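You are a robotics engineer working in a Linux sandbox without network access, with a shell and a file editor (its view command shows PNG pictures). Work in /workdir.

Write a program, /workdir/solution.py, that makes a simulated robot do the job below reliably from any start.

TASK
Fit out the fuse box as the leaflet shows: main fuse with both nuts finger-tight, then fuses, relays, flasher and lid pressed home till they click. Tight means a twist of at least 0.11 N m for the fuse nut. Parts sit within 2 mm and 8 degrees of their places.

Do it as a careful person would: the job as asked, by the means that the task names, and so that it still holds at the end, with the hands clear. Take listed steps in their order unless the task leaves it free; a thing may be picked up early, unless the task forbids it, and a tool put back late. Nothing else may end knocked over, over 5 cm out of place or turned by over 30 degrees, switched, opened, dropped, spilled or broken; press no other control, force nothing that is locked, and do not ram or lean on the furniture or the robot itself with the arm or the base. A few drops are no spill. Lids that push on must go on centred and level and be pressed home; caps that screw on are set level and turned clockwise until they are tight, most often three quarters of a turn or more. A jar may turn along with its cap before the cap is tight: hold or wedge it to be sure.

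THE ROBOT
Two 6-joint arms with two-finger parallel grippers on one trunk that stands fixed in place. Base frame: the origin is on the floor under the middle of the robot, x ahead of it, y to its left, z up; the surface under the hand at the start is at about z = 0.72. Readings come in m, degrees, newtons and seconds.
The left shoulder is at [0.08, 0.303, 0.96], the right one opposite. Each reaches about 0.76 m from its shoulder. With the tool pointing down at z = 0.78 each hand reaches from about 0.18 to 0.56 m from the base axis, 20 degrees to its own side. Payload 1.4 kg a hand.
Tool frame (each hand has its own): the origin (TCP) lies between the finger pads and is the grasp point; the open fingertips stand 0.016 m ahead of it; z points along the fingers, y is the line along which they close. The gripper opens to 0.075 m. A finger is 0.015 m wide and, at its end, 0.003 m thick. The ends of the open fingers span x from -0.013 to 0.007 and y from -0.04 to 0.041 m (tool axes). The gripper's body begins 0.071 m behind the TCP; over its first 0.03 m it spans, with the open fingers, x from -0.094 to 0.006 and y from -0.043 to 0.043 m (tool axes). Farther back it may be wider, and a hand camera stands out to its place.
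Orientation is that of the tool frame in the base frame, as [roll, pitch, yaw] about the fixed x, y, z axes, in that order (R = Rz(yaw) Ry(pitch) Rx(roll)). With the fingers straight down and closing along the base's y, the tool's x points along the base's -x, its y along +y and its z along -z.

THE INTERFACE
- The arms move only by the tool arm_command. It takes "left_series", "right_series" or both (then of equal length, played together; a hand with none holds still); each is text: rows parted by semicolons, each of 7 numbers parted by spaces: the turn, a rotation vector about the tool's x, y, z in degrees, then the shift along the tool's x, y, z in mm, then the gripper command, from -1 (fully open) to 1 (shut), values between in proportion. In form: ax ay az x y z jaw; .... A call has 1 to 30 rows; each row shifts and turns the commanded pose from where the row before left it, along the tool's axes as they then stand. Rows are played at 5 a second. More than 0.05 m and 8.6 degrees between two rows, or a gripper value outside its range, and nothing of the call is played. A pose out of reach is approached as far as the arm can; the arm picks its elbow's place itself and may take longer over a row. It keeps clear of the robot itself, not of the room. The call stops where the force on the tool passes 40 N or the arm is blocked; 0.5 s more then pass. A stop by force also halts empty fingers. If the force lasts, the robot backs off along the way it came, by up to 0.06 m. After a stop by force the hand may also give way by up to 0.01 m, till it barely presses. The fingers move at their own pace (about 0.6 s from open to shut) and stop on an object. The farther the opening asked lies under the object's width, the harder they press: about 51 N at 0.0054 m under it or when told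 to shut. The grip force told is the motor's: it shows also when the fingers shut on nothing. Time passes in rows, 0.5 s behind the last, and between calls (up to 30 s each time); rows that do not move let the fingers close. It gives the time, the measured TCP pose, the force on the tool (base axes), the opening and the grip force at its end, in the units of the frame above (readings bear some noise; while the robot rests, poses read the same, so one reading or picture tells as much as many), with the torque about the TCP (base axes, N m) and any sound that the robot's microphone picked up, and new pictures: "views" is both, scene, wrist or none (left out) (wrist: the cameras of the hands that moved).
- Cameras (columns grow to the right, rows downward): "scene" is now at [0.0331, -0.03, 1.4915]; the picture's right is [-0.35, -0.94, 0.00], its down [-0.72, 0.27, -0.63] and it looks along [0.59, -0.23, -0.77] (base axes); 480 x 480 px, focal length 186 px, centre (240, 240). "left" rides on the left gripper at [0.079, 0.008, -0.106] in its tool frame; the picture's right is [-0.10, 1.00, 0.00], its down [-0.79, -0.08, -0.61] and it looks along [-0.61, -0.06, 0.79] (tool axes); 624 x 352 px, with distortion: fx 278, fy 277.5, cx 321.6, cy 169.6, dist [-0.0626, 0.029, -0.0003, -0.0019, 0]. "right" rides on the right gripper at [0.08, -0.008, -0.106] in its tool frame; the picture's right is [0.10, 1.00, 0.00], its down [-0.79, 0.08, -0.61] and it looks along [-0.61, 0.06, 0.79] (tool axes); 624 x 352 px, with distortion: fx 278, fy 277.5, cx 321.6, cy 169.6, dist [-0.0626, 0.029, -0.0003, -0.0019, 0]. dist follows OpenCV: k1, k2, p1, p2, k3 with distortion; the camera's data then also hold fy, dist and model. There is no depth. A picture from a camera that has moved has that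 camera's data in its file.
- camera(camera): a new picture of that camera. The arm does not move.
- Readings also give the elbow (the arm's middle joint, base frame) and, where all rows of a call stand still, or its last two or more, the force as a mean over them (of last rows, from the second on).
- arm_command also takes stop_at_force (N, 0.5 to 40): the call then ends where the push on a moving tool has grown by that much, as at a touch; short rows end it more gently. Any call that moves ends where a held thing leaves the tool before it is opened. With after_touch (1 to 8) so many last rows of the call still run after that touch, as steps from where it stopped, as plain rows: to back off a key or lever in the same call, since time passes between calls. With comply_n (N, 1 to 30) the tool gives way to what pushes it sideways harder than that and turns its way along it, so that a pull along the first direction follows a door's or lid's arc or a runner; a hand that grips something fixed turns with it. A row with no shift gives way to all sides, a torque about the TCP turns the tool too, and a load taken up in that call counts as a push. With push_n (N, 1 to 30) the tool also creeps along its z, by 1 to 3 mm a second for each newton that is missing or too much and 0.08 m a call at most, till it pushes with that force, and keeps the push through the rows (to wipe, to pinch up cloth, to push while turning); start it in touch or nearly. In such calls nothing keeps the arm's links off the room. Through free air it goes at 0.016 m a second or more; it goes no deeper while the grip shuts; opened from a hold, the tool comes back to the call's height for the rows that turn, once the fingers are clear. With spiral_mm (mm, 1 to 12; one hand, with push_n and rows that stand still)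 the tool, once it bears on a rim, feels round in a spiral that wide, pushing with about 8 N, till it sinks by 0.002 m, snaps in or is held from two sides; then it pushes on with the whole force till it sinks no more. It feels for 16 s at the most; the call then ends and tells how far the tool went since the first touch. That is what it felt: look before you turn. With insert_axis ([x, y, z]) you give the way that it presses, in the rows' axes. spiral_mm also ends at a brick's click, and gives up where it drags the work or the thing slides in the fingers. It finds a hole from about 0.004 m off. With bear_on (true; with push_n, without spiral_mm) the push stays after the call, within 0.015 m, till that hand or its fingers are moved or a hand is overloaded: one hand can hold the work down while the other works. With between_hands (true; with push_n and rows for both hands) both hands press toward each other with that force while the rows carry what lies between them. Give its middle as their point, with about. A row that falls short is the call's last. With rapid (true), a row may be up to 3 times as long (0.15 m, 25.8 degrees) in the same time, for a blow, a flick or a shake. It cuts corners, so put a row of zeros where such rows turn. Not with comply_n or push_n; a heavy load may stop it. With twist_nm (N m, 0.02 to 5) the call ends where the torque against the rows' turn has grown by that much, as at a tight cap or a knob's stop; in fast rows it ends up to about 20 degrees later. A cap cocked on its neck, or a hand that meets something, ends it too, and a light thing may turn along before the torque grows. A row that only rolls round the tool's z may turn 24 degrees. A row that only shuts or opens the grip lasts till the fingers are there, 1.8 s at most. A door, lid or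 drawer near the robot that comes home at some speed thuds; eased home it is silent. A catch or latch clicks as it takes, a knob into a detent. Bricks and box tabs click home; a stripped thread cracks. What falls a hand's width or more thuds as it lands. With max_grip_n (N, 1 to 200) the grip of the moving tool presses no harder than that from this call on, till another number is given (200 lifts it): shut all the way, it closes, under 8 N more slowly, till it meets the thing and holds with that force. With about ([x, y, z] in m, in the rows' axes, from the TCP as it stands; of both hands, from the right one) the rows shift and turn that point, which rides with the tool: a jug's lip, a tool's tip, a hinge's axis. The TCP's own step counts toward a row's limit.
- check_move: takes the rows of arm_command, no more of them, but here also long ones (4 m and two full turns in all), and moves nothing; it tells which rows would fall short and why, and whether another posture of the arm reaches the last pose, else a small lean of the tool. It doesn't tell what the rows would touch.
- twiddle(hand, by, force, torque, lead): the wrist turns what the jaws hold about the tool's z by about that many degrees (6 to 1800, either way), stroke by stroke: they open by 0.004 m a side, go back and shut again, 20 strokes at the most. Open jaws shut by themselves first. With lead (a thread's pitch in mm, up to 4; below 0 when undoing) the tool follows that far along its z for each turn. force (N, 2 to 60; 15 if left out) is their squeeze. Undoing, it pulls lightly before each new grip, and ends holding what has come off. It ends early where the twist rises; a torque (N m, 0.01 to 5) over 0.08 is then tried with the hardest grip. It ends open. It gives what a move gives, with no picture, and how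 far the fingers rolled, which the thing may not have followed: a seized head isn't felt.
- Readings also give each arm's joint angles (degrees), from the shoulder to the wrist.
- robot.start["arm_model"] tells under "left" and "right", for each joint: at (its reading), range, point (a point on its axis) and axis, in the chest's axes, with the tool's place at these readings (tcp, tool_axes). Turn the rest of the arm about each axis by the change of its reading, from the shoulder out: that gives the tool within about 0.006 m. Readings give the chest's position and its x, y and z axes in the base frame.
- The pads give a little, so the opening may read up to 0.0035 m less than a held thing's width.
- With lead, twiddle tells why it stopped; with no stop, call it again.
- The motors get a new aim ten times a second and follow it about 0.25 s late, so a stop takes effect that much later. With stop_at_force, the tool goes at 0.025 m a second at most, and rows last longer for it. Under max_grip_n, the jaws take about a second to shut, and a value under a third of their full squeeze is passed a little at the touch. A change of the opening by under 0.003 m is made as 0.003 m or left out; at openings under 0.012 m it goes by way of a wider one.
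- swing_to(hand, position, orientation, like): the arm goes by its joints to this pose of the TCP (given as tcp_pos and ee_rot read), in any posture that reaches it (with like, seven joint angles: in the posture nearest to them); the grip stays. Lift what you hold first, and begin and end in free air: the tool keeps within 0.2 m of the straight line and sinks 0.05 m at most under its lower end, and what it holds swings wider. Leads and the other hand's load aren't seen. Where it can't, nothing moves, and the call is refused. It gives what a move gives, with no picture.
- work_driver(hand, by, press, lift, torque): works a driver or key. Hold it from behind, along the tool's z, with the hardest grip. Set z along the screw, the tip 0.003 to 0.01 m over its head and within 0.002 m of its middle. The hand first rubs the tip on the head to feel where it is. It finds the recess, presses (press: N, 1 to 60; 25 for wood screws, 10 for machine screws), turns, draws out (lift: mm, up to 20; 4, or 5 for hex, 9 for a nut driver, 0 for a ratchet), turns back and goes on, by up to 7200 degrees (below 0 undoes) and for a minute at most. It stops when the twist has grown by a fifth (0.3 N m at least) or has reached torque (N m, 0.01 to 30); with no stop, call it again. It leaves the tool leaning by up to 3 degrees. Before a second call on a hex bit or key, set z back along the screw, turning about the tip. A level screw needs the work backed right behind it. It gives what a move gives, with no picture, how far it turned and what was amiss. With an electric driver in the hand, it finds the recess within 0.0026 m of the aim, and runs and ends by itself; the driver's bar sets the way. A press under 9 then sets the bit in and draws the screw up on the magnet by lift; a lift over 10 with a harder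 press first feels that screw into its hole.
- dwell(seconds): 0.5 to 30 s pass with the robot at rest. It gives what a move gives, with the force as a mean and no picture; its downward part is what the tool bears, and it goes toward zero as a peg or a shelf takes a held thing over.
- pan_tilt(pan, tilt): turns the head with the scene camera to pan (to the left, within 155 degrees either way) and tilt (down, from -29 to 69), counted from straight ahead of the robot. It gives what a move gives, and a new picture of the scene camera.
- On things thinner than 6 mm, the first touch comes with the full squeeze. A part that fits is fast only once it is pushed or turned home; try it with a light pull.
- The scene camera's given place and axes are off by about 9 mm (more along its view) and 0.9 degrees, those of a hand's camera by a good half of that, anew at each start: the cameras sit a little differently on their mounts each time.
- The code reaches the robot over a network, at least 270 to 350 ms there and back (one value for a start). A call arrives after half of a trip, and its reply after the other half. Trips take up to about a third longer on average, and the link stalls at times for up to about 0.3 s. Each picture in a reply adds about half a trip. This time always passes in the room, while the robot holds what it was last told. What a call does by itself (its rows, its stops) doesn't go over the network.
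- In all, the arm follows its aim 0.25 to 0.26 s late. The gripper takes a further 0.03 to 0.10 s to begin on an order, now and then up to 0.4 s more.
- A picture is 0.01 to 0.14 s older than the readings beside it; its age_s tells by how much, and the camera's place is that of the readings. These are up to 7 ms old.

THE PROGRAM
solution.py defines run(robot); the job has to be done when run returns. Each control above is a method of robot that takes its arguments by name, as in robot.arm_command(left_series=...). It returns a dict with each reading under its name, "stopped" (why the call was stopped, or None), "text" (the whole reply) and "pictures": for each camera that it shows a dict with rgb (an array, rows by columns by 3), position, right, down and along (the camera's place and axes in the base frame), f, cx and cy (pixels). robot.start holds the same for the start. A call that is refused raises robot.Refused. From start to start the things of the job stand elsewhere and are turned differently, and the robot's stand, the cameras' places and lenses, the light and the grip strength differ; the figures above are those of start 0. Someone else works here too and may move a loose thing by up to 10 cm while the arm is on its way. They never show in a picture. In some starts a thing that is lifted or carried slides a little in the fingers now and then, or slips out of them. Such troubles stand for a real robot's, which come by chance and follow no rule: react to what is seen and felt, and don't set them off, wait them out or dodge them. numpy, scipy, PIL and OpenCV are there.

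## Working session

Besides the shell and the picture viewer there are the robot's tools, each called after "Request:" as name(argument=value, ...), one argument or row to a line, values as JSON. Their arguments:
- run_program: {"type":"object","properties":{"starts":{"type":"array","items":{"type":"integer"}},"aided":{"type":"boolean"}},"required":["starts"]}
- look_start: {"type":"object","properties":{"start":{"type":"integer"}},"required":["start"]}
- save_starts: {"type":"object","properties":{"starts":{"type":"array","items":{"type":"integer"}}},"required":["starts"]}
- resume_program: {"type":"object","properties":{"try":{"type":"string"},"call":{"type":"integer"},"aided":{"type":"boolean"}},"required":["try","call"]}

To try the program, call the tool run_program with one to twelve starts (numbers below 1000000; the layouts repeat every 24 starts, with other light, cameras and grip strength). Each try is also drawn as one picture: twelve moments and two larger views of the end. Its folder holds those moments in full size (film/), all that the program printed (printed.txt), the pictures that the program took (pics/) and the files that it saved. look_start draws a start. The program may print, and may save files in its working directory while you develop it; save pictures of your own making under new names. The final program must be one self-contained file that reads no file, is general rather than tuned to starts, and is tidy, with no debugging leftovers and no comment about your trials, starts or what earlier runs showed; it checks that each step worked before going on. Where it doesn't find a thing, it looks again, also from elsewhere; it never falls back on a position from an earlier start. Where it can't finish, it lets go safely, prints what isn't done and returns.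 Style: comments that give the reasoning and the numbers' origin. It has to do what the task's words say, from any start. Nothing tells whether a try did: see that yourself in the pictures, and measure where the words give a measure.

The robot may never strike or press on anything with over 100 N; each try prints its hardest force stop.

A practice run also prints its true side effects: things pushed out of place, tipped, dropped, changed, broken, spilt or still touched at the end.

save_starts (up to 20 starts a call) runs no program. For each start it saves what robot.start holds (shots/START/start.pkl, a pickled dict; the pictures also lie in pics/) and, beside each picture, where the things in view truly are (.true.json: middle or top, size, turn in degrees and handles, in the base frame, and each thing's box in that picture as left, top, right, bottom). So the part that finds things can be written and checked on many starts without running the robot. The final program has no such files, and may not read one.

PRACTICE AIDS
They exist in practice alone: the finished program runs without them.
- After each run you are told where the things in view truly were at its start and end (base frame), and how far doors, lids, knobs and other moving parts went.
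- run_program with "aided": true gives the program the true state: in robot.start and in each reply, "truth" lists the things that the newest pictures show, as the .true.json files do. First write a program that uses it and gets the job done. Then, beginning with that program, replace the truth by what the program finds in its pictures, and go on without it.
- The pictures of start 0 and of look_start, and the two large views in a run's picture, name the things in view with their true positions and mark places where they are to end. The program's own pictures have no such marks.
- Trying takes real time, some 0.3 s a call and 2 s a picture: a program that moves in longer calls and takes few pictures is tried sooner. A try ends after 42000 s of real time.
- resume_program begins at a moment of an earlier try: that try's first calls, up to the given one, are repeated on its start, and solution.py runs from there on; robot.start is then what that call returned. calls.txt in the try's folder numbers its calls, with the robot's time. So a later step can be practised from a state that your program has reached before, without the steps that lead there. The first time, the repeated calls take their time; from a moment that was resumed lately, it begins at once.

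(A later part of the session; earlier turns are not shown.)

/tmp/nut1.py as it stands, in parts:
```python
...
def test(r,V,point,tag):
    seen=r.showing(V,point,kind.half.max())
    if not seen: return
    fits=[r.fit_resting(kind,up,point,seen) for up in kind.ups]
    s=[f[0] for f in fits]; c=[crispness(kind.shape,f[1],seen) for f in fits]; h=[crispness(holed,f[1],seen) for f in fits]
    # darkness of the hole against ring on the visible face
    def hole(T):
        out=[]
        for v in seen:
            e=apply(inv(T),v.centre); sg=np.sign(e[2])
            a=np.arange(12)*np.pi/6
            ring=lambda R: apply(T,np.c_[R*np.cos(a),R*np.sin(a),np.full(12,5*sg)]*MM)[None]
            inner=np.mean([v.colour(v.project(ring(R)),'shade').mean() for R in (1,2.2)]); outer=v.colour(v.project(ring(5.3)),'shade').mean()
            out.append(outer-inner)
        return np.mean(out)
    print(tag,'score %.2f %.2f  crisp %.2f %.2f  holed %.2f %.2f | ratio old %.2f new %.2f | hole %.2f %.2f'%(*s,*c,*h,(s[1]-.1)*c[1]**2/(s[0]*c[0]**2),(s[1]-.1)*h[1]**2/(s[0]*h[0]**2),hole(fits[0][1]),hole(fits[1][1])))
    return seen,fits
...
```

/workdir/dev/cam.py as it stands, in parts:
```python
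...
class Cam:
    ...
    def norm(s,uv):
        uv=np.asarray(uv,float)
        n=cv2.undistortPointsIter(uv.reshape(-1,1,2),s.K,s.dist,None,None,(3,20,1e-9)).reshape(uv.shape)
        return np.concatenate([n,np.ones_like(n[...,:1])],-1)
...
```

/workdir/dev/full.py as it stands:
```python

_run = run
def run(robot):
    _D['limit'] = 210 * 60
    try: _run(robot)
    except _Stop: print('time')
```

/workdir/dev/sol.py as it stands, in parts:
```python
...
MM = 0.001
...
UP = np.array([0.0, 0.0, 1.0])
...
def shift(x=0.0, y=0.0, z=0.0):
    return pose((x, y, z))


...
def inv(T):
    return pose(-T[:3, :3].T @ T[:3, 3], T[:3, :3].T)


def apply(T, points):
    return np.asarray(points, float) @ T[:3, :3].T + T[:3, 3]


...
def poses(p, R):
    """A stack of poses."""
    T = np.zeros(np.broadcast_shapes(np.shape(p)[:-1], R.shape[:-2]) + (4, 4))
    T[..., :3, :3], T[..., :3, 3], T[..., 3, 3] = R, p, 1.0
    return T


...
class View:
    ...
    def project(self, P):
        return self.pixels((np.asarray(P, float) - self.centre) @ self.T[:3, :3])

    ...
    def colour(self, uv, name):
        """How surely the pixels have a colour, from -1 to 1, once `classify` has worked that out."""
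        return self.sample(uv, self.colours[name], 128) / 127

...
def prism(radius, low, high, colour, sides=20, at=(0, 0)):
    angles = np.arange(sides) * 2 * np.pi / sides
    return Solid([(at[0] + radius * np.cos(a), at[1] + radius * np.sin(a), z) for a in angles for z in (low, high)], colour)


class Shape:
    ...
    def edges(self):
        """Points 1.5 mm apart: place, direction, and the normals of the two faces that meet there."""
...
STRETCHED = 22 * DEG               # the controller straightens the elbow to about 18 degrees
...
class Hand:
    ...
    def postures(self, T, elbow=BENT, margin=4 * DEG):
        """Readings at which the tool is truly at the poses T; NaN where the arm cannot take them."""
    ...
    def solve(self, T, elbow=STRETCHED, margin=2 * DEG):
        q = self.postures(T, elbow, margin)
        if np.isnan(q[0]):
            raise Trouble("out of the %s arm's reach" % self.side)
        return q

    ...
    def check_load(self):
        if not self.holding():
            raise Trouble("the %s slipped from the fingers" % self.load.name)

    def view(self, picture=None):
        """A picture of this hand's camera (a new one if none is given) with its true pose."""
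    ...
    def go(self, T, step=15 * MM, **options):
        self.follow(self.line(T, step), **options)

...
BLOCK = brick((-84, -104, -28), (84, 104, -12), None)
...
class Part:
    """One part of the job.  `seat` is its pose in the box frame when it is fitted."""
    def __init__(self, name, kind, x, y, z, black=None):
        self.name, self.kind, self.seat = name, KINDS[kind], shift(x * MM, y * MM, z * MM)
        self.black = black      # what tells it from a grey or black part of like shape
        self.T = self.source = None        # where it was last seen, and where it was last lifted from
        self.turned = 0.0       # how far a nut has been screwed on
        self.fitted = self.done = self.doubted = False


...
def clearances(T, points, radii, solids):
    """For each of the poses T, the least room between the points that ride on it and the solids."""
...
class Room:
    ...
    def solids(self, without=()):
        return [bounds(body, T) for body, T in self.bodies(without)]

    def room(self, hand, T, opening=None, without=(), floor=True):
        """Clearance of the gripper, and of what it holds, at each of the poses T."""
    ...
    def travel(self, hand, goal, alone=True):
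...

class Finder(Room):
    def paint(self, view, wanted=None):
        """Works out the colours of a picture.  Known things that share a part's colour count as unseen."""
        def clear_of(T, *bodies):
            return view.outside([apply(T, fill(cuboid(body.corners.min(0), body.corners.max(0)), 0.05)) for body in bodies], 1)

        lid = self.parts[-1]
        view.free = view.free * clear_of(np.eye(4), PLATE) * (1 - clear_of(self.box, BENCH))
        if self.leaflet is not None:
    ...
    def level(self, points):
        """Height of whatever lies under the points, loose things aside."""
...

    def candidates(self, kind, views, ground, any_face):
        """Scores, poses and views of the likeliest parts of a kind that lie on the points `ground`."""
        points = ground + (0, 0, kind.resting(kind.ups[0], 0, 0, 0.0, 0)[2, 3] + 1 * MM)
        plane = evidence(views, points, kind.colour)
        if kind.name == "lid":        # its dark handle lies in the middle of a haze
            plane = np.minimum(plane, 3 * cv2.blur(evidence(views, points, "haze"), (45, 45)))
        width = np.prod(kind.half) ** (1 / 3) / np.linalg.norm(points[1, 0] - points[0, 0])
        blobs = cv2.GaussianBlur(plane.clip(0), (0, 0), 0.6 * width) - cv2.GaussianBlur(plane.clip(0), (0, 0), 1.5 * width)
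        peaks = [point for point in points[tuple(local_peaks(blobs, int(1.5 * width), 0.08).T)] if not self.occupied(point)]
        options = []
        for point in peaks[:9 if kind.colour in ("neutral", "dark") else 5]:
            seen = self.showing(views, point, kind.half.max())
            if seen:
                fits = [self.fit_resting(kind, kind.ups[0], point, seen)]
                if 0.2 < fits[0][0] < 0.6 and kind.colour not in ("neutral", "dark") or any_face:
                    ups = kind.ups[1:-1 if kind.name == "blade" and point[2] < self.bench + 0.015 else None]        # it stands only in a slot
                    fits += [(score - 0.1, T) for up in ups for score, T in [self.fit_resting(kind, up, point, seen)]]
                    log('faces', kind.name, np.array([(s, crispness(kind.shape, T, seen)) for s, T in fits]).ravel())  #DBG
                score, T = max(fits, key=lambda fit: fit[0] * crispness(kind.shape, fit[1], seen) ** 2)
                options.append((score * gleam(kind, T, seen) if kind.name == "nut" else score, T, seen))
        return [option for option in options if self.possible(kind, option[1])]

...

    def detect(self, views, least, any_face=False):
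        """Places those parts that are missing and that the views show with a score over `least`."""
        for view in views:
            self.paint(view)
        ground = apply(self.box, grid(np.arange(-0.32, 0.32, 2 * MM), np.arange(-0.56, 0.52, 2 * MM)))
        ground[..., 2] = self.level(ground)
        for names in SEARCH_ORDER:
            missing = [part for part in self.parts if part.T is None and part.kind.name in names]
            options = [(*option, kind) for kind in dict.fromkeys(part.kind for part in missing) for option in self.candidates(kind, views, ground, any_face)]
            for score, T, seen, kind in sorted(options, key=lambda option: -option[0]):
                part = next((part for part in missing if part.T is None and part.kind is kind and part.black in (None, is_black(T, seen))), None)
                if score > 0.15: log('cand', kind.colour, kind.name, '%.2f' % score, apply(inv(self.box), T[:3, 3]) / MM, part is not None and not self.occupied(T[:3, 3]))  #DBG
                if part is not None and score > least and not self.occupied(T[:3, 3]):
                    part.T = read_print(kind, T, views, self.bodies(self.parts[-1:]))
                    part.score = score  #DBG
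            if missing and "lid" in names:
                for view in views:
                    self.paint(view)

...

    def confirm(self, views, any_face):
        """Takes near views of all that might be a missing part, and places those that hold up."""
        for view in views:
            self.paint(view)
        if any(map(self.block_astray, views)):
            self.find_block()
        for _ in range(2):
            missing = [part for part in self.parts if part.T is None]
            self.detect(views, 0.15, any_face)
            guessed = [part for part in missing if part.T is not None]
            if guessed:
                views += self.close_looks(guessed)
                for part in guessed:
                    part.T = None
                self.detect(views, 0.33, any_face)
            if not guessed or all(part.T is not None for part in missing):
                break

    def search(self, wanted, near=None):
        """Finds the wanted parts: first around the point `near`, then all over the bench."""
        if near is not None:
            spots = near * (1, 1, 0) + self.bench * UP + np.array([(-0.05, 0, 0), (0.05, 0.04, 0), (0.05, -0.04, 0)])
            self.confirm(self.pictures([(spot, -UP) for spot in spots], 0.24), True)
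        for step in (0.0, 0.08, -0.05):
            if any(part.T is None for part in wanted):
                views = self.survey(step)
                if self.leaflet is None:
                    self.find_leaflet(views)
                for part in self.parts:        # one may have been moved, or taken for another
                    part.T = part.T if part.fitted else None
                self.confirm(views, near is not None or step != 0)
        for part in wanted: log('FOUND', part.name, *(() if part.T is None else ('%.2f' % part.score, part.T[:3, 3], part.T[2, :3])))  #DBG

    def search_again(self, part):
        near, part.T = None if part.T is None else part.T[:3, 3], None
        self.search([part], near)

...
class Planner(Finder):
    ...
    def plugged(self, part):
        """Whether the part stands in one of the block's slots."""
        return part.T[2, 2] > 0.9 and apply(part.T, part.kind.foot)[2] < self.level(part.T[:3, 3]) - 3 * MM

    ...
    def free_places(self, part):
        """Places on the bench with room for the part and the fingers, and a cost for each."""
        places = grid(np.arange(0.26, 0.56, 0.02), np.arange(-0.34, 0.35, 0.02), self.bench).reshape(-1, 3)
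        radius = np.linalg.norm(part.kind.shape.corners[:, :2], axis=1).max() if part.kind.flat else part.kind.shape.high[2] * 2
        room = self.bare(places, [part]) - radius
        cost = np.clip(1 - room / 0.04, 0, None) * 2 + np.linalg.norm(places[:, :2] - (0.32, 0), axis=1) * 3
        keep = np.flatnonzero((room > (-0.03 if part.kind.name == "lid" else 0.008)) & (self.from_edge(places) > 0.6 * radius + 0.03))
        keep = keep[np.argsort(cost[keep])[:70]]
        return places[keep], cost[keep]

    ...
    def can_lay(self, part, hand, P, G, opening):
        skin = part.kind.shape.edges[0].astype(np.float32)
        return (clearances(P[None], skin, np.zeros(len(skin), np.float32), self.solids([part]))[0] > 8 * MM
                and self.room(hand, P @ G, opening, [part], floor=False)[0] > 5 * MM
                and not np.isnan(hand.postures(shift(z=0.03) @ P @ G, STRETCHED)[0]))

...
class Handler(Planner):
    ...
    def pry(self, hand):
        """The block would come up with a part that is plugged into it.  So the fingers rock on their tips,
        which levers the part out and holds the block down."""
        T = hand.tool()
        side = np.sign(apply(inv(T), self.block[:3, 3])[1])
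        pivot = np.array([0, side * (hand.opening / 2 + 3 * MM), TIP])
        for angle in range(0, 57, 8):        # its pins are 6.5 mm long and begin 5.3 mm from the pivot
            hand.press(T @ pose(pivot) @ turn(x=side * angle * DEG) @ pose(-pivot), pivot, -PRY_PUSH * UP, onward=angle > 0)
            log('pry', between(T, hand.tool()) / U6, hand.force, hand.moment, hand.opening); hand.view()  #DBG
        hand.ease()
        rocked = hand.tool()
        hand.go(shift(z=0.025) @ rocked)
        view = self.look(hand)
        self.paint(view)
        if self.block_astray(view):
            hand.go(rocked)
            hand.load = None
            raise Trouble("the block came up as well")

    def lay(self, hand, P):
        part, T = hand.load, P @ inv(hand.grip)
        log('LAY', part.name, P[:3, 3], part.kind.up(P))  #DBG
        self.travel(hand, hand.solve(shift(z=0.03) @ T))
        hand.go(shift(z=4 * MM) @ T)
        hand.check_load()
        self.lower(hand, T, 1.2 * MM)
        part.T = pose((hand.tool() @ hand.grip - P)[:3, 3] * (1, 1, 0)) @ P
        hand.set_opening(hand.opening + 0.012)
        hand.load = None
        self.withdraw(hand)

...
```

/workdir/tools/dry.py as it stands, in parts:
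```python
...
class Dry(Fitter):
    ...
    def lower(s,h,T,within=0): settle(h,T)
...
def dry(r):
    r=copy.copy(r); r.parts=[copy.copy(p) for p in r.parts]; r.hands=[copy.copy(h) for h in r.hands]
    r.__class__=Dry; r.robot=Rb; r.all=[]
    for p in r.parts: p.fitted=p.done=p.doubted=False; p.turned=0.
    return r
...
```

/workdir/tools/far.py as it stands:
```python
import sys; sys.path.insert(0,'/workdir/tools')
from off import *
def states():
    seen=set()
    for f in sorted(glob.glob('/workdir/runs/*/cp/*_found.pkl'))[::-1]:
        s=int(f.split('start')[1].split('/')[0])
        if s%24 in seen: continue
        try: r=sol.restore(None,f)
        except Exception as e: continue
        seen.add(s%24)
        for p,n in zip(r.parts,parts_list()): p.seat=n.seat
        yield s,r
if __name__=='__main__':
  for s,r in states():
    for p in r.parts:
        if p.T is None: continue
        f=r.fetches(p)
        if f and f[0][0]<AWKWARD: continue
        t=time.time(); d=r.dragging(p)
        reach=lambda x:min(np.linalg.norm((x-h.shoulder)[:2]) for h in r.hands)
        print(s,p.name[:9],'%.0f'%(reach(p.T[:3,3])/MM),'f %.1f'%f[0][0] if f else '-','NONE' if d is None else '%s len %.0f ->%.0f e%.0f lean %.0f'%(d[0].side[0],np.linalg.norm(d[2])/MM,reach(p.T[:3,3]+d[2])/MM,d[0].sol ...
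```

View /workdir/pics/a.png

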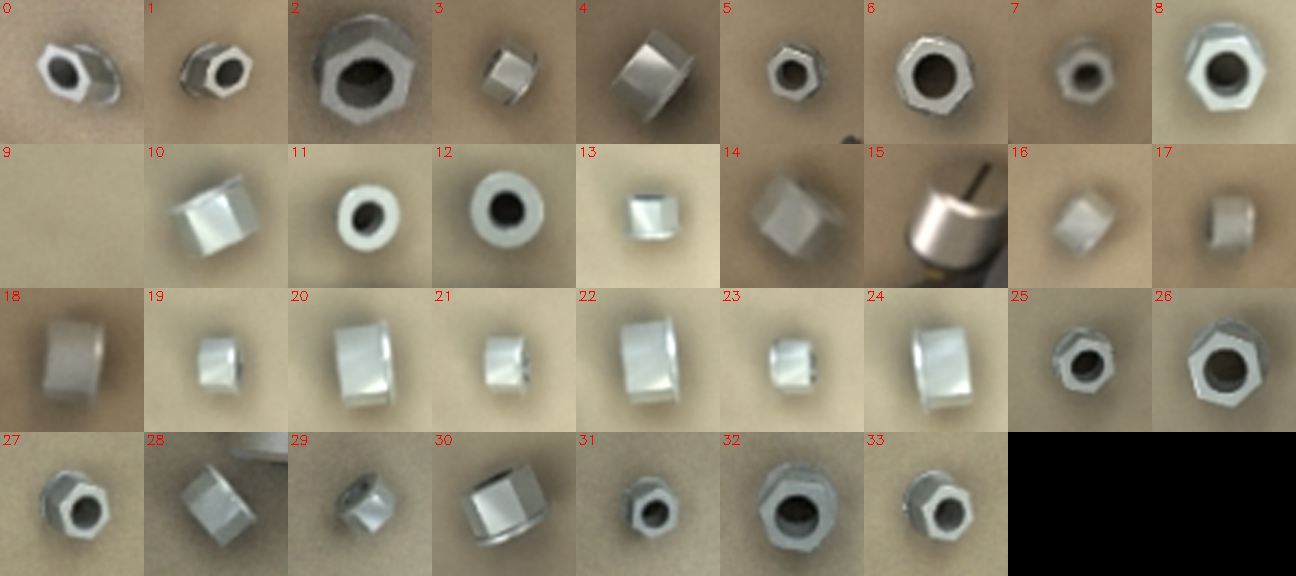

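```bash
cd /workdir; grep -H "TROUBLE" runs/048_*/log.txt runs/044_*/log.txt | grep -i "slipp\|missed" | cut -c1-150; echo; tools/l 048_start54 700 900 'settled|cand|faces|box|checkpoint' 150 | head -50; grep -h -A8 "PICK.*nut" runs/048_*/log.txt | grep shut | cut -c1-80 | awk '{print $6}' | tr '\n' ' '
```

```text
runs/048_start47/log.txt:[2529 614 5326] TROUBLE the fingers missed the 20 A fuse of slot 3 
runs/048_start52/log.txt:[1270 384 2721] TROUBLE the left hand missed the 30 A cartridge 
runs/048_start65/log.txt:[1798 548 3848] TROUBLE the left hand missed the 10 A fuse of slot 4 
runs/044_start36/log.txt:[518 141 1339] TROUBLE the fingers missed the main fuse 
runs/044_start36/log.txt:[552 147 1428] TROUBLE the fingers missed the main fuse 
runs/044_start38/log.txt:[1405 388 3605] TROUBLE the fan relay slipped from the fingers 
runs/044_start42/log.txt:[1542 438 4082] TROUBLE the fingers missed the right nut 
runs/044_start42/log.txt:[2044 585 5310] TROUBLE the fingers missed the 30 A cartridge 
runs/044_start42/log.txt:[2110 593 5440] TROUBLE the fingers missed the 30 A cartridge 
runs/044_start42/log.txt:[2172 600 5562] TROUBLE the fingers missed the 30 A cartridge 
runs/044_start43/log.txt:[2307 490 5341] TROUBLE the fingers missed the 15 A fuse of slot 2 

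[700 212 1660] turn 65 0.0122 0.27 [1.1 0.3 0.9] 0.01 
[701 212 1664] turn 125 0.0122 0.11 [0.8 0.9 0 ] 0.03 
[704 212 1673] stroke 2040 170 [36.4 46.16 89.94 47.8 130.54 100.88] [14.15 44.42 93.58 42.55 51.24 -95.03]
[713 216 1693] turn 5 0.0119 0.70 [-1.1 0.3 1.3] -0.04 
[714 216 1695] turn 15 0.0119 0.58 [-0.4 0.1 0.8] 0.03 
[715 216 1697] turn 25 0.0119 0.34 [-0.1 -0.5 0.2] 0.01 
[716 216 1699] turn 35 0.0119 0.62 [-1 0.9 0.8] -0.01 
[717 216 1701] turn 45 0.0119 0.62 [-0.1 -0.8 0.4] 0.02 
[718 216 1703] turn 55 0.0119 0.37 [-0.6 0.4 -1.8] 0.03 
[719 216 1705] turn 65 0.0119 0.62 [-0.2 -0.7 -1.7] 0.06 
[720 216 1707] turn 75 0.0119 0.20 [-0.5 1 0.6] 0.03 
[721 216 1709] turn 85 0.0119 0.32 [-4.6 2.3 6.1] 0.05 
[722 216 1712] turn 95 0.0119 0.40 [-1.7 1.4 2.6] 0.01 
[723 216 1714] turn 105 0.0119 0.43 [0.2 1.9 3 ] 0.01 
[724 216 1716] turn 115 0.0119 0.40 [0.7 0.4 2.2] 0.02 
[725 216 1718] turn 125 0.0119 0.41 [0.7 -0.2 0.2] 0.04 
[726 216 1720] turn 135 0.0119 0.56 [-0.2 1.2 0.3] 0.04 
[727 216 1722] turn 145 0.0119 0.45 [0.2 0.4 0.2] 0.04 
[728 216 1724] turn 155 0.0119 0.68 [0 0.3 0.6] 0.09 
[729 216 1726] turn 165 0.0122 1.25 [1.3 0.2 2.2] 0.16 
[731 216 1735] stroke 2220 60 [19.08 28.46 127.43 -13.91 70.04 -26.94] [14.25 46.77 89.36 48.5 51.69 -101.39]
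[742 220 1761] turn 5 0.0127 1.44 [0.2 1.1 1.9] 0.28 
[743 220 1764] turn 15 0.0132 0.79 [0.9 1.3 2.6] 0.14 
[745 220 1769] stroke 2220 60 [19.08 28.46 127.43 -13.91 70.04 -26.94] [14.25 46.77 89.36 48.5 51.69 -101.39]
[754 224 1786] turn 5 0.0124 1.74 [-1.7 0.2 4.4] 0.29 
[758 224 1796] RESULT left nut
[758 224 1796] PICK right nut right [0 1 -0] [-1 0 0] 40 0 0.0077 0.0310
[763 225 1817] locate right nut 0.61 shown 1.00 True [-0.07 -3.35 -0.75] [-0.19 0.03 7.44]
[765 226 1821] locate right nut 0.56 shown 1.00 True [-1.72 0.76 0.07] [-0.2 0.06 3.27]
[773 226 1833] shut right 0.0119 0.0150
[774 226 1835] LAY right nut [0.28 -0.04 0.75] [0 -0 1]
[799 230 1902] FOUND right nut 0.63 [0.29 -0.04 0.73] [0 1 0]
[799 230 1902] PICK right nut right [0 1 -0] [-1 0 0] 40 0 0.0110 0.0310
[803 231 1920] locate right nut 0.64 shown 1.00 True [0.33 1.04 0.24] [0.04 0 8.86]
[808 232 1928] locate right nut 0.61 shown 1.00 True [-0.92 1.83 0.63] [-0 -0.05 9.65]
[817 232 1941] shut right 0.0138 0.0150
[818 232 1944] LAY right nut [0.26 -0.14 0.75] [0 -0 1]
[840 236 1997] FOUND right nut 0.77 [0.26 -0.14 0.72] [0 0 1]
[840 236 1997] PICK right nut left [0 0 1] [0.87 -0.5 0 ] 10 0 0.0100 0.0290
[845 237 2013] locate right nut 0.89 shown 1.00 True [2.26 0.78 0.02] [0.22 0.05 -9.55]
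[848 238 2018] locate right nut 0.82 shown 1.00 True [-0.37 -1.21 0.12] [0.06 0.12 -1.16]
[858 238 2034] shut left 0.0122 0.0130
[865 240 2050] held left 2.62 [-1.27 0.03 -0.32]
[874 246 2065] at [0 0.25 12.48] [0.43 0.21 -0.17] [1.15 -0.61 -0.39] 
[875 246 2068] pressed 3.0 [-0.72 0.54 3.77]
[877 247 2070] at [0.78 0.52 6.85] [0.62 0.13 -0.15] [-0.03 0.36 2.35] 
[880 248 2078] stroke 0 180 [25.42 46.06 85.87 45.13 91.1 97.49] [36.03 49.71 78.76 48.44 90.91 -71.89]
[892 255 2101] turn 5 0.0122 0.63 [1.2 -1.6 2.9] 0.03 
[893 255 2105] turn 65 0.0122 0.57 [1.9 -1.8 2.6] 0.06 
[894 255 2110] turn 125 0.0122 0.39 [-0.3 -0.2 1.4] 0.03 
0.0121 0.0121 0.012 0.0121 0.0122 0.0122 0.012 0.012 0.0119 0.0134 0.0122 0.0122 0.0122 0.0122 0.0119 0.0138 0.0122 0.0123 0.0123 0.012 0.012 0.0122 0.0122 0.0122 0.0119 
```

```bash
cd /workdir; tools/ed dev/full.py <<'E'
sub('s7','''        skin = part.kind.shape.edges[0].astype(np.float32)
        return (clearances(P[None], skin, np.zeros(len(skin), np.float32), self.solids([part]))[0] > 8 * MM
                and self.room(hand, P @ G, opening, [part], floor=False)[0] > 5 * MM
                and not np.isnan(hand.postures(shift(z=0.03) @ P @ G, STRETCHED)[0]))''',
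'''        skin, way = part.kind.shape.edges[0].astype(np.float32), poses(np.outer((0, 0.03, 0.06, 0.09), UP), np.eye(3)) @ P @ G
        return (clearances(P[None], skin, np.zeros(len(skin), np.float32), self.solids([part]))[0] > 8 * MM
                and not np.isnan(hand.postures(way[1], STRETCHED)[0])
                and self.room(hand, way, opening, [part], floor=False).min() > 5 * MM)''',
'''        return part.T[2, 2] > 0.9 and apply(part.T, part.kind.foot)[2] < self.level(part.T[:3, 3]) - 3 * MM''',
'''        over = np.abs(apply(inv(self.block), part.T[:3, 3])) < BLOCK.corners.max(0)
        return part.kind.name == "blade" and part.T[2, 2] > 0.9 and over[:2].all()''',
'''        cost = np.clip(1 - room / 0.04, 0, None) * 2 + np.linalg.norm(places[:, :2] - (0.32, 0), axis=1) * 3
''','''        cost = np.clip(1 - room / 0.04, 0, None) * 2 + np.linalg.norm(places[:, :2] - (0.32, 0), axis=1) * 3
        cost += sum(8.0 * (np.linalg.norm(places - place, axis=1) < 0.05) for place in part.shunned)
''')
sub('s8','''        self.travel(hand, hand.solve(shift(z=0.03) @ T))
        hand.go(shift(z=4 * MM) @ T)
        hand.check_load()
        self.lower(hand, T, 1.2 * MM)
''','''        part.shunned.append(P[:3, 3])        # unless it gets there
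        self.travel(hand, hand.solve(shift(z=0.03) @ T))
        hand.go(shift(z=4 * MM) @ T)
        hand.check_load()
        self.lower(hand, T, 1.2 * MM)
        part.shunned.pop()
''',
'''for angle in range(0, 57, 8):        # its pins are 6.5 mm long and begin 5.3 mm from the pivot''',
'''for angle in range(0, 41, 8):        # its pins are 6.5 mm long and 12.5 mm from the pivot on average''')
sub('s3k','''        self.fitted = self.done = self.doubted = False
''','''        self.shunned = []       # places where it could not be laid down
        self.upset = False      # whether it may lie on any of its faces
        self.fitted = self.done = self.doubted = False
''')
sub('s6','''class Finder(Room):''','''def hollow(T, views):
    """Whether the top of a nut shows its hole, which is half as bright as the metal round it or less."""
    rim = prism(5.3, 4, 5, None, 12).corners[None, 1::2]
    metal, hole = [np.mean([view.colour(view.project(apply(T, rim * (size, size, 1))), "shade") for view in views]) for size in (1, 0.3)]
    return metal - hole > 0.07


class Finder(Room):''',
'def candidates(self, kind, views, ground, any_face):','def candidates(self, kind, views, ground):',
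'''        options = []
        for point in peaks''','''        options, upset = [], any(part.upset for part in self.parts if part.kind is kind and part.T is None)
        for point in peaks''',
'''                if 0.2 < fits[0][0] < 0.6 and kind.colour not in ("neutral", "dark") or any_face:
''','''                odd = 0.2 < fits[0][0] < 0.6 and kind.colour not in ("neutral", "dark")
                if odd or upset and not (kind.name == "nut" and hollow(fits[0][1], seen)):
''',
'def detect(self, views, least, any_face=False):','def detect(self, views, least):',
'self.candidates(kind, views, ground, any_face)]','self.candidates(kind, views, ground)]',
'def confirm(self, views, any_face):','def confirm(self, views):',
'self.detect(views, 0.15, any_face)','self.detect(views, 0.15)','self.detect(views, 0.33, any_face)','self.detect(views, 0.33)',
'for spot in spots], 0.24), True)','for spot in spots], 0.24))',
'''                    part.T = part.T if part.fitted else None
                self.confirm(views, near is not None or step != 0)
''','''                    part.upset |= part.T is None and step != 0
                    part.T = part.T if part.fitted else None
                self.confirm(views)
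''',
'''        near, part.T = None if part.T is None else part.T[:3, 3], None
''','''        near, part.T, part.upset = None if part.T is None else part.T[:3, 3], None, True
''')
E
cat src/dbg.py; cat tools/dry.py; grep -n "any_face\|detect(" tools/*.py dev/e2*.py
```

```text
import pickle as _pk, os as _os, time as _time, sys as _sys  #DBG
np.set_printoptions(precision=2, suppress=True, linewidth=220)  #DBG
_D = dict(n=0, calls=0, f=None, t=None, t0=_time.time(), on=_os.path.exists('.link'), sim=0)  #DBG
def log(*a):  #DBG
    if not _D['on']: return print(*a) if _os.environ.get('V') else None  #DBG
    if _D['f'] is None: _D['f'] = open('log.txt', 'w')  #DBG
    print('[%d %d %.0f]' % (_D['calls'], _D['n'], _D['sim']), *a, file=_D['f'], flush=True)  #DBG
def trace(h, r):  #DBG
    if not _D['on']: return  #DBG
    if _D['t'] is None: _D['t'] = open('trace.txt', 'w')  #DBG
    _D['calls'] += 1; _D['sim'] = r['time']; _D['truth'] = r.get('truth')  #DBG
    extra = [l for l in r['text'].splitlines() if not l.startswith(('left_', 'right_', 'time', 'chest', 'head')) and 'joints allow' not in l]  #DBG
    print(_D['calls'], r['time'], '%.0f/%.0f' % (_time.time() - _D['t0'], _time.process_time()), _sys._getframe(2).f_code.co_name, h.side[0], 'tip', apply(h.tool(), (0, 0, TIP)) / MM, 'q', h.q / DEG, 'F', h.force, 'M', h.moment, 'op', h.opening, h.grip_force, r['stopped'] or '', *extra, file=_D['t'], flush=True)  #DBG
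    if _time.time() - _D['t0'] > _D.get('limit', 1e9): raise _Stop()  #DBG
class _Stop(Exception): pass  #DBG
def keep_view(v):  #DBG
    if not _D['on']: return  #DBG
    _D['n'] += 1; v.n = _D['n']; d = dict(v.__dict__); d['side'] = d.pop('hand').side if 'hand' in d else 'scene'  #DBG
    d['rgb'] = cv2.imencode('.png', v.rgb)[1]; d['free'] = cv2.imencode('.png', v.free)[1]; d['truth'] = _D.get('truth')  #DBG
    _os.makedirs('v', exist_ok=True); _pk.dump(d, open('v/%04d.pkl' % _D['n'], 'wb'))  #DBG
def load_view(run, n):  #DBG
    v = View.__new__(View); v.__dict__ = _pk.load(open('%s/v/%04d.pkl' % (run, n), 'rb'))  #DBG
    v.rgb = cv2.imdecode(v.rgb, -1); v.free = cv2.imdecode(v.free, -1); return v  #DBG
def draw(v, shapes, centre=None, size=60, zoom=4, text=''):  #DBG
    c = v.project(shapes[0][1][:3, 3] if centre is None else centre)  #DBG
    im = cv2.warpAffine(v.rgb[:, :, ::-1], np.array([[zoom, 0, zoom * (size / 2 - c[0])], [0, zoom, zoom * (size / 2 - c[1])]]), (int(size * zoom),) * 2, flags=cv2.INTER_CUBIC)  #DBG
    im = np.ascontiguousarray(np.clip(im * float(np.clip(150 / (np.percentile(im, 80) + 1), 1, 2.2)), 0, 255).astype(np.uint8))  #DBG
    for k, (shape, T) in enumerate(shapes):  #DBG
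        for p in (v.project(apply(T, visible_edges(shape, T, v, ())[0])) - c + size / 2) * zoom:  #DBG
            cv2.circle(im, tuple(int(x) for x in np.clip(p, -1e4, 1e4) * 8), 6, [(255, 255, 0), (255, 0, 255), (0, 255, 0)][k % 3], -1, cv2.LINE_AA, 3)  #DBG
    cv2.putText(im, text, (3, 13), 0, .42, (0, 255, 255), 1); return im  #DBG
class _P(_pk.Pickler):  #DBG
    def persistent_id(self, o):  #DBG
        if o is _D.get('robot', 0): return 'robot'  #DBG
        if isinstance(o, type) and globals().get(o.__name__) is o and o.__module__ == View.__module__: return 'c' + o.__name__  #DBG
        if isinstance(o, Kind): return 'k' + [k for k, v in KINDS.items() if v is o][0]  #DBG
        if isinstance(o, np.ndarray) and o.ndim > 1 and o.shape[:2] == (352, 624): return 'none'  #DBG
class _U(_pk.Unpickler):  #DBG
    def persistent_load(self, p): return _D.get('robot') if p == 'robot' else None if p == 'none' else KINDS[p[1:]] if p[0] == 'k' else globals()[p[1:]]  #DBG
def checkpoint(obj, name):  #DBG
    if not _D['on']: return  #DBG
    _D['robot'] = obj.robot; _os.makedirs('cp', exist_ok=True); log('checkpoint', name)  #DBG
    _P(open('cp/%09.1f_%s.pkl' % (_D['sim'], name.replace(' ', '_')), 'wb')).dump(obj)  #DBG
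def restore(robot, path=None):  #DBG
    import glob; _D['robot'] = robot  #DBG
    if path is None:  #DBG
        c = glob.glob('/workdir/runs/*_start%s/cp/*.pkl' % _os.getcwd().split('start')[-1])  #DBG
        path = min(sorted(c)[::-1], key=lambda f: round(abs(float(f.split('/')[-1].split('_')[0]) - robot.start['time']), 1))  #DBG
    log('restore', path, robot and robot.start['time']); obj = _U(open(path, 'rb')).load()  #DBG
    if getattr(obj, 'block', None) is None: obj.block = obj.box @ BLOCK_PLACE  #DBG
    for h in obj.hands: h.errors = np.r_[h.errors, 0][:18]  #DBG
    for h in obj.hands if robot else (): q = h.q; h.read(robot.start); log('drift', (h.q - q) / DEG)  #DBG
    return obj  #DBG
_S = []  #DBG
def shot(v, shapes, text='', centre=None, size=None):  #DBG
    if not _D['on']: return  #DBG
    if size is None: size = float(np.clip(2.6 * 278 * (shapes[0][0].high - shapes[0][0].low).max() / np.linalg.norm(shapes[0][1][:3, 3] - v.centre), 60, 400))  #DBG
    _os.makedirs('s', exist_ok=True); _S.append(0)  #DBG
    cv2.imwrite('s/%04d_%d.jpg' % (len(_S), v.n), cv2.resize(draw(v, shapes, centre, size, 240.01 / size, '%d%s %s' % (v.n, v.hand.side[0], text)), (240, 240)))  #DBG
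def keep_held(v, kind, T, r):  #DBG
    if not _D['on']: return  #DBG
    _os.makedirs('h', exist_ok=True); _pk.dump(([k for k, x in KINDS.items() if x is kind][0], T, [(h.tool(), h.opening, h.load is not None) for h in r.hands]), open('h/%04d.pkl' % v.n, 'wb'))  #DBG
import sys; sys.path.insert(0,'/workdir/tools')
from far import *
import sol, copy
def follow(h,path,**k):
    if len(path): h.q=np.array(path[-1]); h.command=h.q.copy()
def settle(h,T,*a,**k): follow(h,[h.solve(T)]); return 0.0
def set_opening(h,o): h.opening=min(o,FULL_OPENING); h.jaw=0
Hand.follow,Hand.settle,Hand.set_opening=follow,settle,set_opening
Hand.play=Hand.rebase=Hand.press=Hand.ease=lambda *a,**k:True
Hand.view=lambda h:None
sol.read_print=lambda kind,T,*a:T
class Dry(Fitter):
    def look(s,h): return None
    def paint(s,*a): pass
    def locate(s,*a,**k): return True
    def block_astray(s,v): return False
    def trace_held(s,kind,T,*a): return T
    def shut(s,h,w): h.opening=w-1*MM; h.jaw=1; return True
    def lower(s,h,T,within=0): settle(h,T)
    def in_hand(s,h,T): s.travel(h,h.solve(T))
    def search_again(s,p):
        up=p.kind.up(p.T)
        if abs(up@{"blade":Z,"main":Y}.get(p.kind.name,0*Z))>.5 and not s.plugged(p): up=p.kind.ups[0]
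        if p.T[2,:3]@up<.95 or p.T[2,3]<s.bench+.001:
            a=p.T[:3,:3]@(X if abs(up[2])>.5 else Z); p.T=p.kind.resting(up,p.T[0,3],p.T[1,3],heading(a),s.bench)
        else: p.T=s.rested(p.kind,p.T[None])[0] if not s.plugged(p) else p.T
    def insert(s,h,seat): settle(h,s.box@seat@inv(h.grip)); h.set_opening(h.opening+RELEASE)
    cover=insert
    def screw(s,p):
        h=s.fitting_grips(p)[0][1]; s.story.append('S'+'/'.join(str(None if x is None else len(x)*5-5) for x in [s.stroke(h,p,z*MM) for z in (7.5,5,2.5,0)])); p.T=s.box@p.seat
    def pick(s,h,p,g,o,twist=0.,anyhow=False): s.story.append('%s%s%.0f%s'%('' if p is s.now else '(%d)'%s.parts.index(p),h.side[0],g.lean/DEG,'t%.0f'%(twist/DEG) if twist else '')); return Fitter.pick(s,h,p,g,o,twist,anyhow)
    def lay(s,h,P): s.story.append('lay%.0f'%P[2,2]); return Fitter.lay(s,h,P)
    def drag(s,p,h,path,m): s.story.append('drag%.0f'%(np.linalg.norm(m)/MM)); return Fitter.drag(s,p,h,path,m)
    def persist(s,step,p,n):
        s.story,s.now,t=[],p,time.time(); sol.say=lambda e:s.story.append('!!%s'%(e if isinstance(e,Trouble) else __import__('traceback').format_exc())); Fitter.persist(s,step,p,min(n,2))
        if time.time()-t>15: s.story.append('%.0fs'%(time.time()-t))
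        s.all.append((s.parts.index(p),step.__name__,s.story))
class Rb:
    class Refused(Exception): pass
def dry(r):
    r=copy.copy(r); r.parts=[copy.copy(p) for p in r.parts]; r.hands=[copy.copy(h) for h in r.hands]
    r.__class__=Dry; r.robot=Rb; r.all=[]
    for p in r.parts: p.fitted=p.done=p.doubted=False; p.turned=0.
    return r
if __name__=='__main__':
  for s,r in states():
    if sys.argv[1:] and str(s%24) not in sys.argv[1:]: continue
    r=dry(r); t=time.time()
    for p in r.parts:
        if p.T is None: p.done=True; print('missing',p.name)
    r.fit_all()
    print(s%24,'%.0fs'%(time.time()-t),[p.name for p in r.parts if not p.done],'; '.join('%s%d %s'%(n[0]*(n!='fit'),k,' '.join(st)) for k,n,st in r.all if len(st)>3 or any(x[0] in '!dS(' for x in st)),flush=True)
tools/tcol.py:16:    r,V=finder(s); r.find_leaflet(V); r.detect(V,.25)
tools/tfind.py:6:    r,V=survey_of(run); t0=time.time(); r.find_leaflet(V); r.detect(V,.25); t2=time.time()
```

```bash
cd /workdir; tools/ed dev/full.py <<'E'
sub('s6','which is half as bright as the metal round it or less.','which is at least a quarter darker than the metal round it.')
sub('dbg','''    for h in obj.hands: h.errors''','''    for p in obj.parts: p.__dict__.setdefault('shunned', []); p.__dict__.setdefault('upset', False)  #DBG
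    for h in obj.hands: h.errors''')
E
for r in runs/048_*; do tail -1 $r/trace.txt | cut -c1-40; done; sed -i 's/print(tag,/print(hollow(fits[0][1],seen),tag,/' /tmp/nut1.py; python3 /tmp/nut1.py | awk '{printf "%s:%s ", $2, $1}'; (timeout 500 python3 tools/dry.py 23 18 | cut -c1-600) & timeout 500 python3 tools/dry.py 5 16 | cut -c1-600; wait; df -h /workdir | tail -1
```

```text
2670 5435.7 7343/226 send r tip [ 251.63
3589 7530.5 10182/434 send r tip [ 252.1
2585 5268.2 7314/251 send l tip [253.16 
2623 5277.6 7088/287 send l tip [249.97 
2458 5293.3 7044/263 send l tip [253.77 
2648 5541.7 7260/263 send r tip [ 252.08
2589 5348.5 7540/197 send l tip [248.17 
4232 9229.3 11890/602 send r tip [ 249.8
0:True 1:True 2:True 3:False 4:False 5:True 6:True 7:True 8:True 9:False 10:False 11:True 12:True 13:False 14:False 15:False 16:False 17:False 18:False 19:False 20:False 21:False 22:False 23:False 24:False 25:True 26:True 27:True 28:False 29:False 30:False 31:True 32:True 33:True missing 30 A cartridge
missing 20 A fuse of slot 8
/dev/vda        252G   14G   68G  17% /Traceback (most recent call last):
  File "<stdin>", line 3, in <module>
  File "/workdir/tools/sub.py", line 2, in sub
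    f=f if '/' in f else __import__('glob').glob('/workdir/src/'+f+'_*')[0]
                         ~~~~~~~~~~~~~~~~~~~~~~~~~~~~~~~~~~~~~~~~~~~~~~~^^^
IndexError: list index out of range
Traceback (most recent call last):
  File "/workdir/tools/dry.py", line 51, in <module>
    r.fit_all()
    ~~~~~~~~~^^
  File "/workdir/dev/sol.py", line 2564, in fit_all
    self.persist(self.fit, part, 5)
    ~~~~~~~~~~~~^^^^^^^^^^^^^^^^^^^
  File "/workdir/tools/dry.py", line 35, in persist
    s.story,s.now,t=[],p,time.time(); sol.say=lambda e:s.story.append('!!%s'%(e if isinstance(e,Trouble) else __import__('traceback').format_exc())); Fitter.persist(s,step,p,min(n,2))
                                                                                                                                                      ~~~~~~~~~~~~~~^^^^^^^^^^^^^^^^^^^
  File "/workdir/dev/sol.py", line 2507, in persist
    return step(part)
  File "/workdir/dev/sol.py", line 2536, in fit
    self.place(self.bring(part))
               ~~~~~~~~~~^^^^^^
  File "/workdir/dev/sol.py", line 2262, in bring
    self.improve(part, fitting, limit)
    ~~~~~~~~~~~~^^^^^^^^^^^^^^^^^^^^^^
  File "/workdir/dev/sol.py", line 2246, in improve
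    return self.move(part, fetches, fitting)
           ~~~~~~~~~^^^^^^^^^^^^^^^^^^^^^^^^
  File "/workdir/dev/sol.py", line 2228, in move
    options.append((cost + self.staging(part, hand, grip.G, fitting)[0], hand, grip, opening, twist))
                           ~~~~~~~~~~~~^^^^^^^^^^^^^^^^^^^^^^^^^^^^^
  File "/workdir/dev/sol.py", line 1981, in staging
    kind, (places, crowded) = part.kind, self.free_places(part)
                                         ~~~~~~~~~~~~~~~~^^^^^^
  File "/workdir/dev/sol.py", line 1970, in free_places
    cost += sum(8.0 * (np.linalg.norm(places - place, axis=1) < 0.05) for place in part.shunned)
                                                                                   ^^^^^^^^^^^^
AttributeError: 'Part' object has no attribute 'shunned'
Traceback (most recent call last):
  File "/workdir/tools/dry.py", line 51, in <module>
    r.fit_all()
    ~~~~~~~~~^^
  File "/workdir/dev/sol.py", line 2559, in fit_all
    self.persist(self.gather, part, 2)
    ~~~~~~~~~~~~^^^^^^^^^^^^^^^^^^^^^^
  File "/workdir/tools/dry.py", line 35, in persist
    s.story,s.now,t=[],p,time.time(); sol.say=lambda e:s.story.append('!!%s'%(e if isinstance(e,Trouble) else __import__('traceback').format_exc())); Fitter.persist(s,step,p,min(n,2))
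                                                                                                                                                      ~~~~~~~~~~~~~~^^^^^^^^^^^^^^^^^^^
  File "/workdir/dev/sol.py", line 2507, in persist
    return step(part)
  File "/workdir/dev/sol.py", line 2532, in gather
    self.improve(part, self.fitting_grips(part), limit)
    ~~~~~~~~~~~~^^^^^^^^^^^^^^^^^^^^^^^^^^^^^^^^^^^^^^^
  File "/workdir/dev/sol.py", line 2246, in improve
    return self.move(part, fetches, fitting)
           ~~~~~~~~~^^^^^^^^^^^^^^^^^^^^^^^^
  File "/workdir/dev/sol.py", line 2228, in move
    options.append((cost + self.staging(part, hand, grip.G, fitting)[0], hand, grip, opening, twist))
                           ~~~~~~~~~~~~^^^^^^^^^^^^^^^^^^^^^^^^^^^^^
  File "/workdir/dev/sol.py", line 1981, in staging
    kind, (places, crowded) = part.kind, self.free_places(part)
                                         ~~~~~~~~~~~~~~~~^^^^^^
  File "/workdir/dev/sol.py", line 1970, in free_places
    cost += sum(8.0 * (np.linalg.norm(places - place, axis=1) < 0.05) for place in part.shunned)
                                                                                   ^^^^^^^^^^^^
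AttributeError: 'Part' object has no attribute 'shunned'
```

```bash
cd /workdir; tools/ed dev/full.py <<'E'
sub('src/dbg.py','''    for h in obj.hands: h.errors''','''    for p in obj.parts: p.__dict__.setdefault('shunned', []); p.__dict__.setdefault('upset', False)  #DBG
    for h in obj.hands: h.errors''')
sub('tools/dry.py','p.turned=0.','p.turned=0.; p.shunned=[]; p.upset=False')
E
grep -n "quarter darker" src/s6_find.py | cut -c1-50; (timeout 500 python3 tools/dry.py 23 18 | cut -c1-600) & timeout 500 python3 tools/dry.py 5 16 | cut -c1-600; wait
```

```text
30:    """Whether the top of a nut shows its hole,
16 56s [] 1 r0 S225/180/180/50; 2 r30 lay1 r0 S225/225/175/45
missing 30 A cartridge
missing 20 A fuse of slot 8
18 124s [] g4 drag70; g11 drag100; g12 (4)l40 lay0 drag45 drag100 39s; 1 l0 S225/180/180/60 17s; 2 l-37 lay1 l20 S225/165/170/50 25s
23 87s [] g4 drag75; 1 l0 lay1 r0 S180/180/180/50; 2 l30 lay1 r0 S180/180/180/45 19s; 12 r0 lay1 l0 lay0 l0
```

```bash
cd /workdir
tools/build dev/full.py
```

```text
(no output)
```

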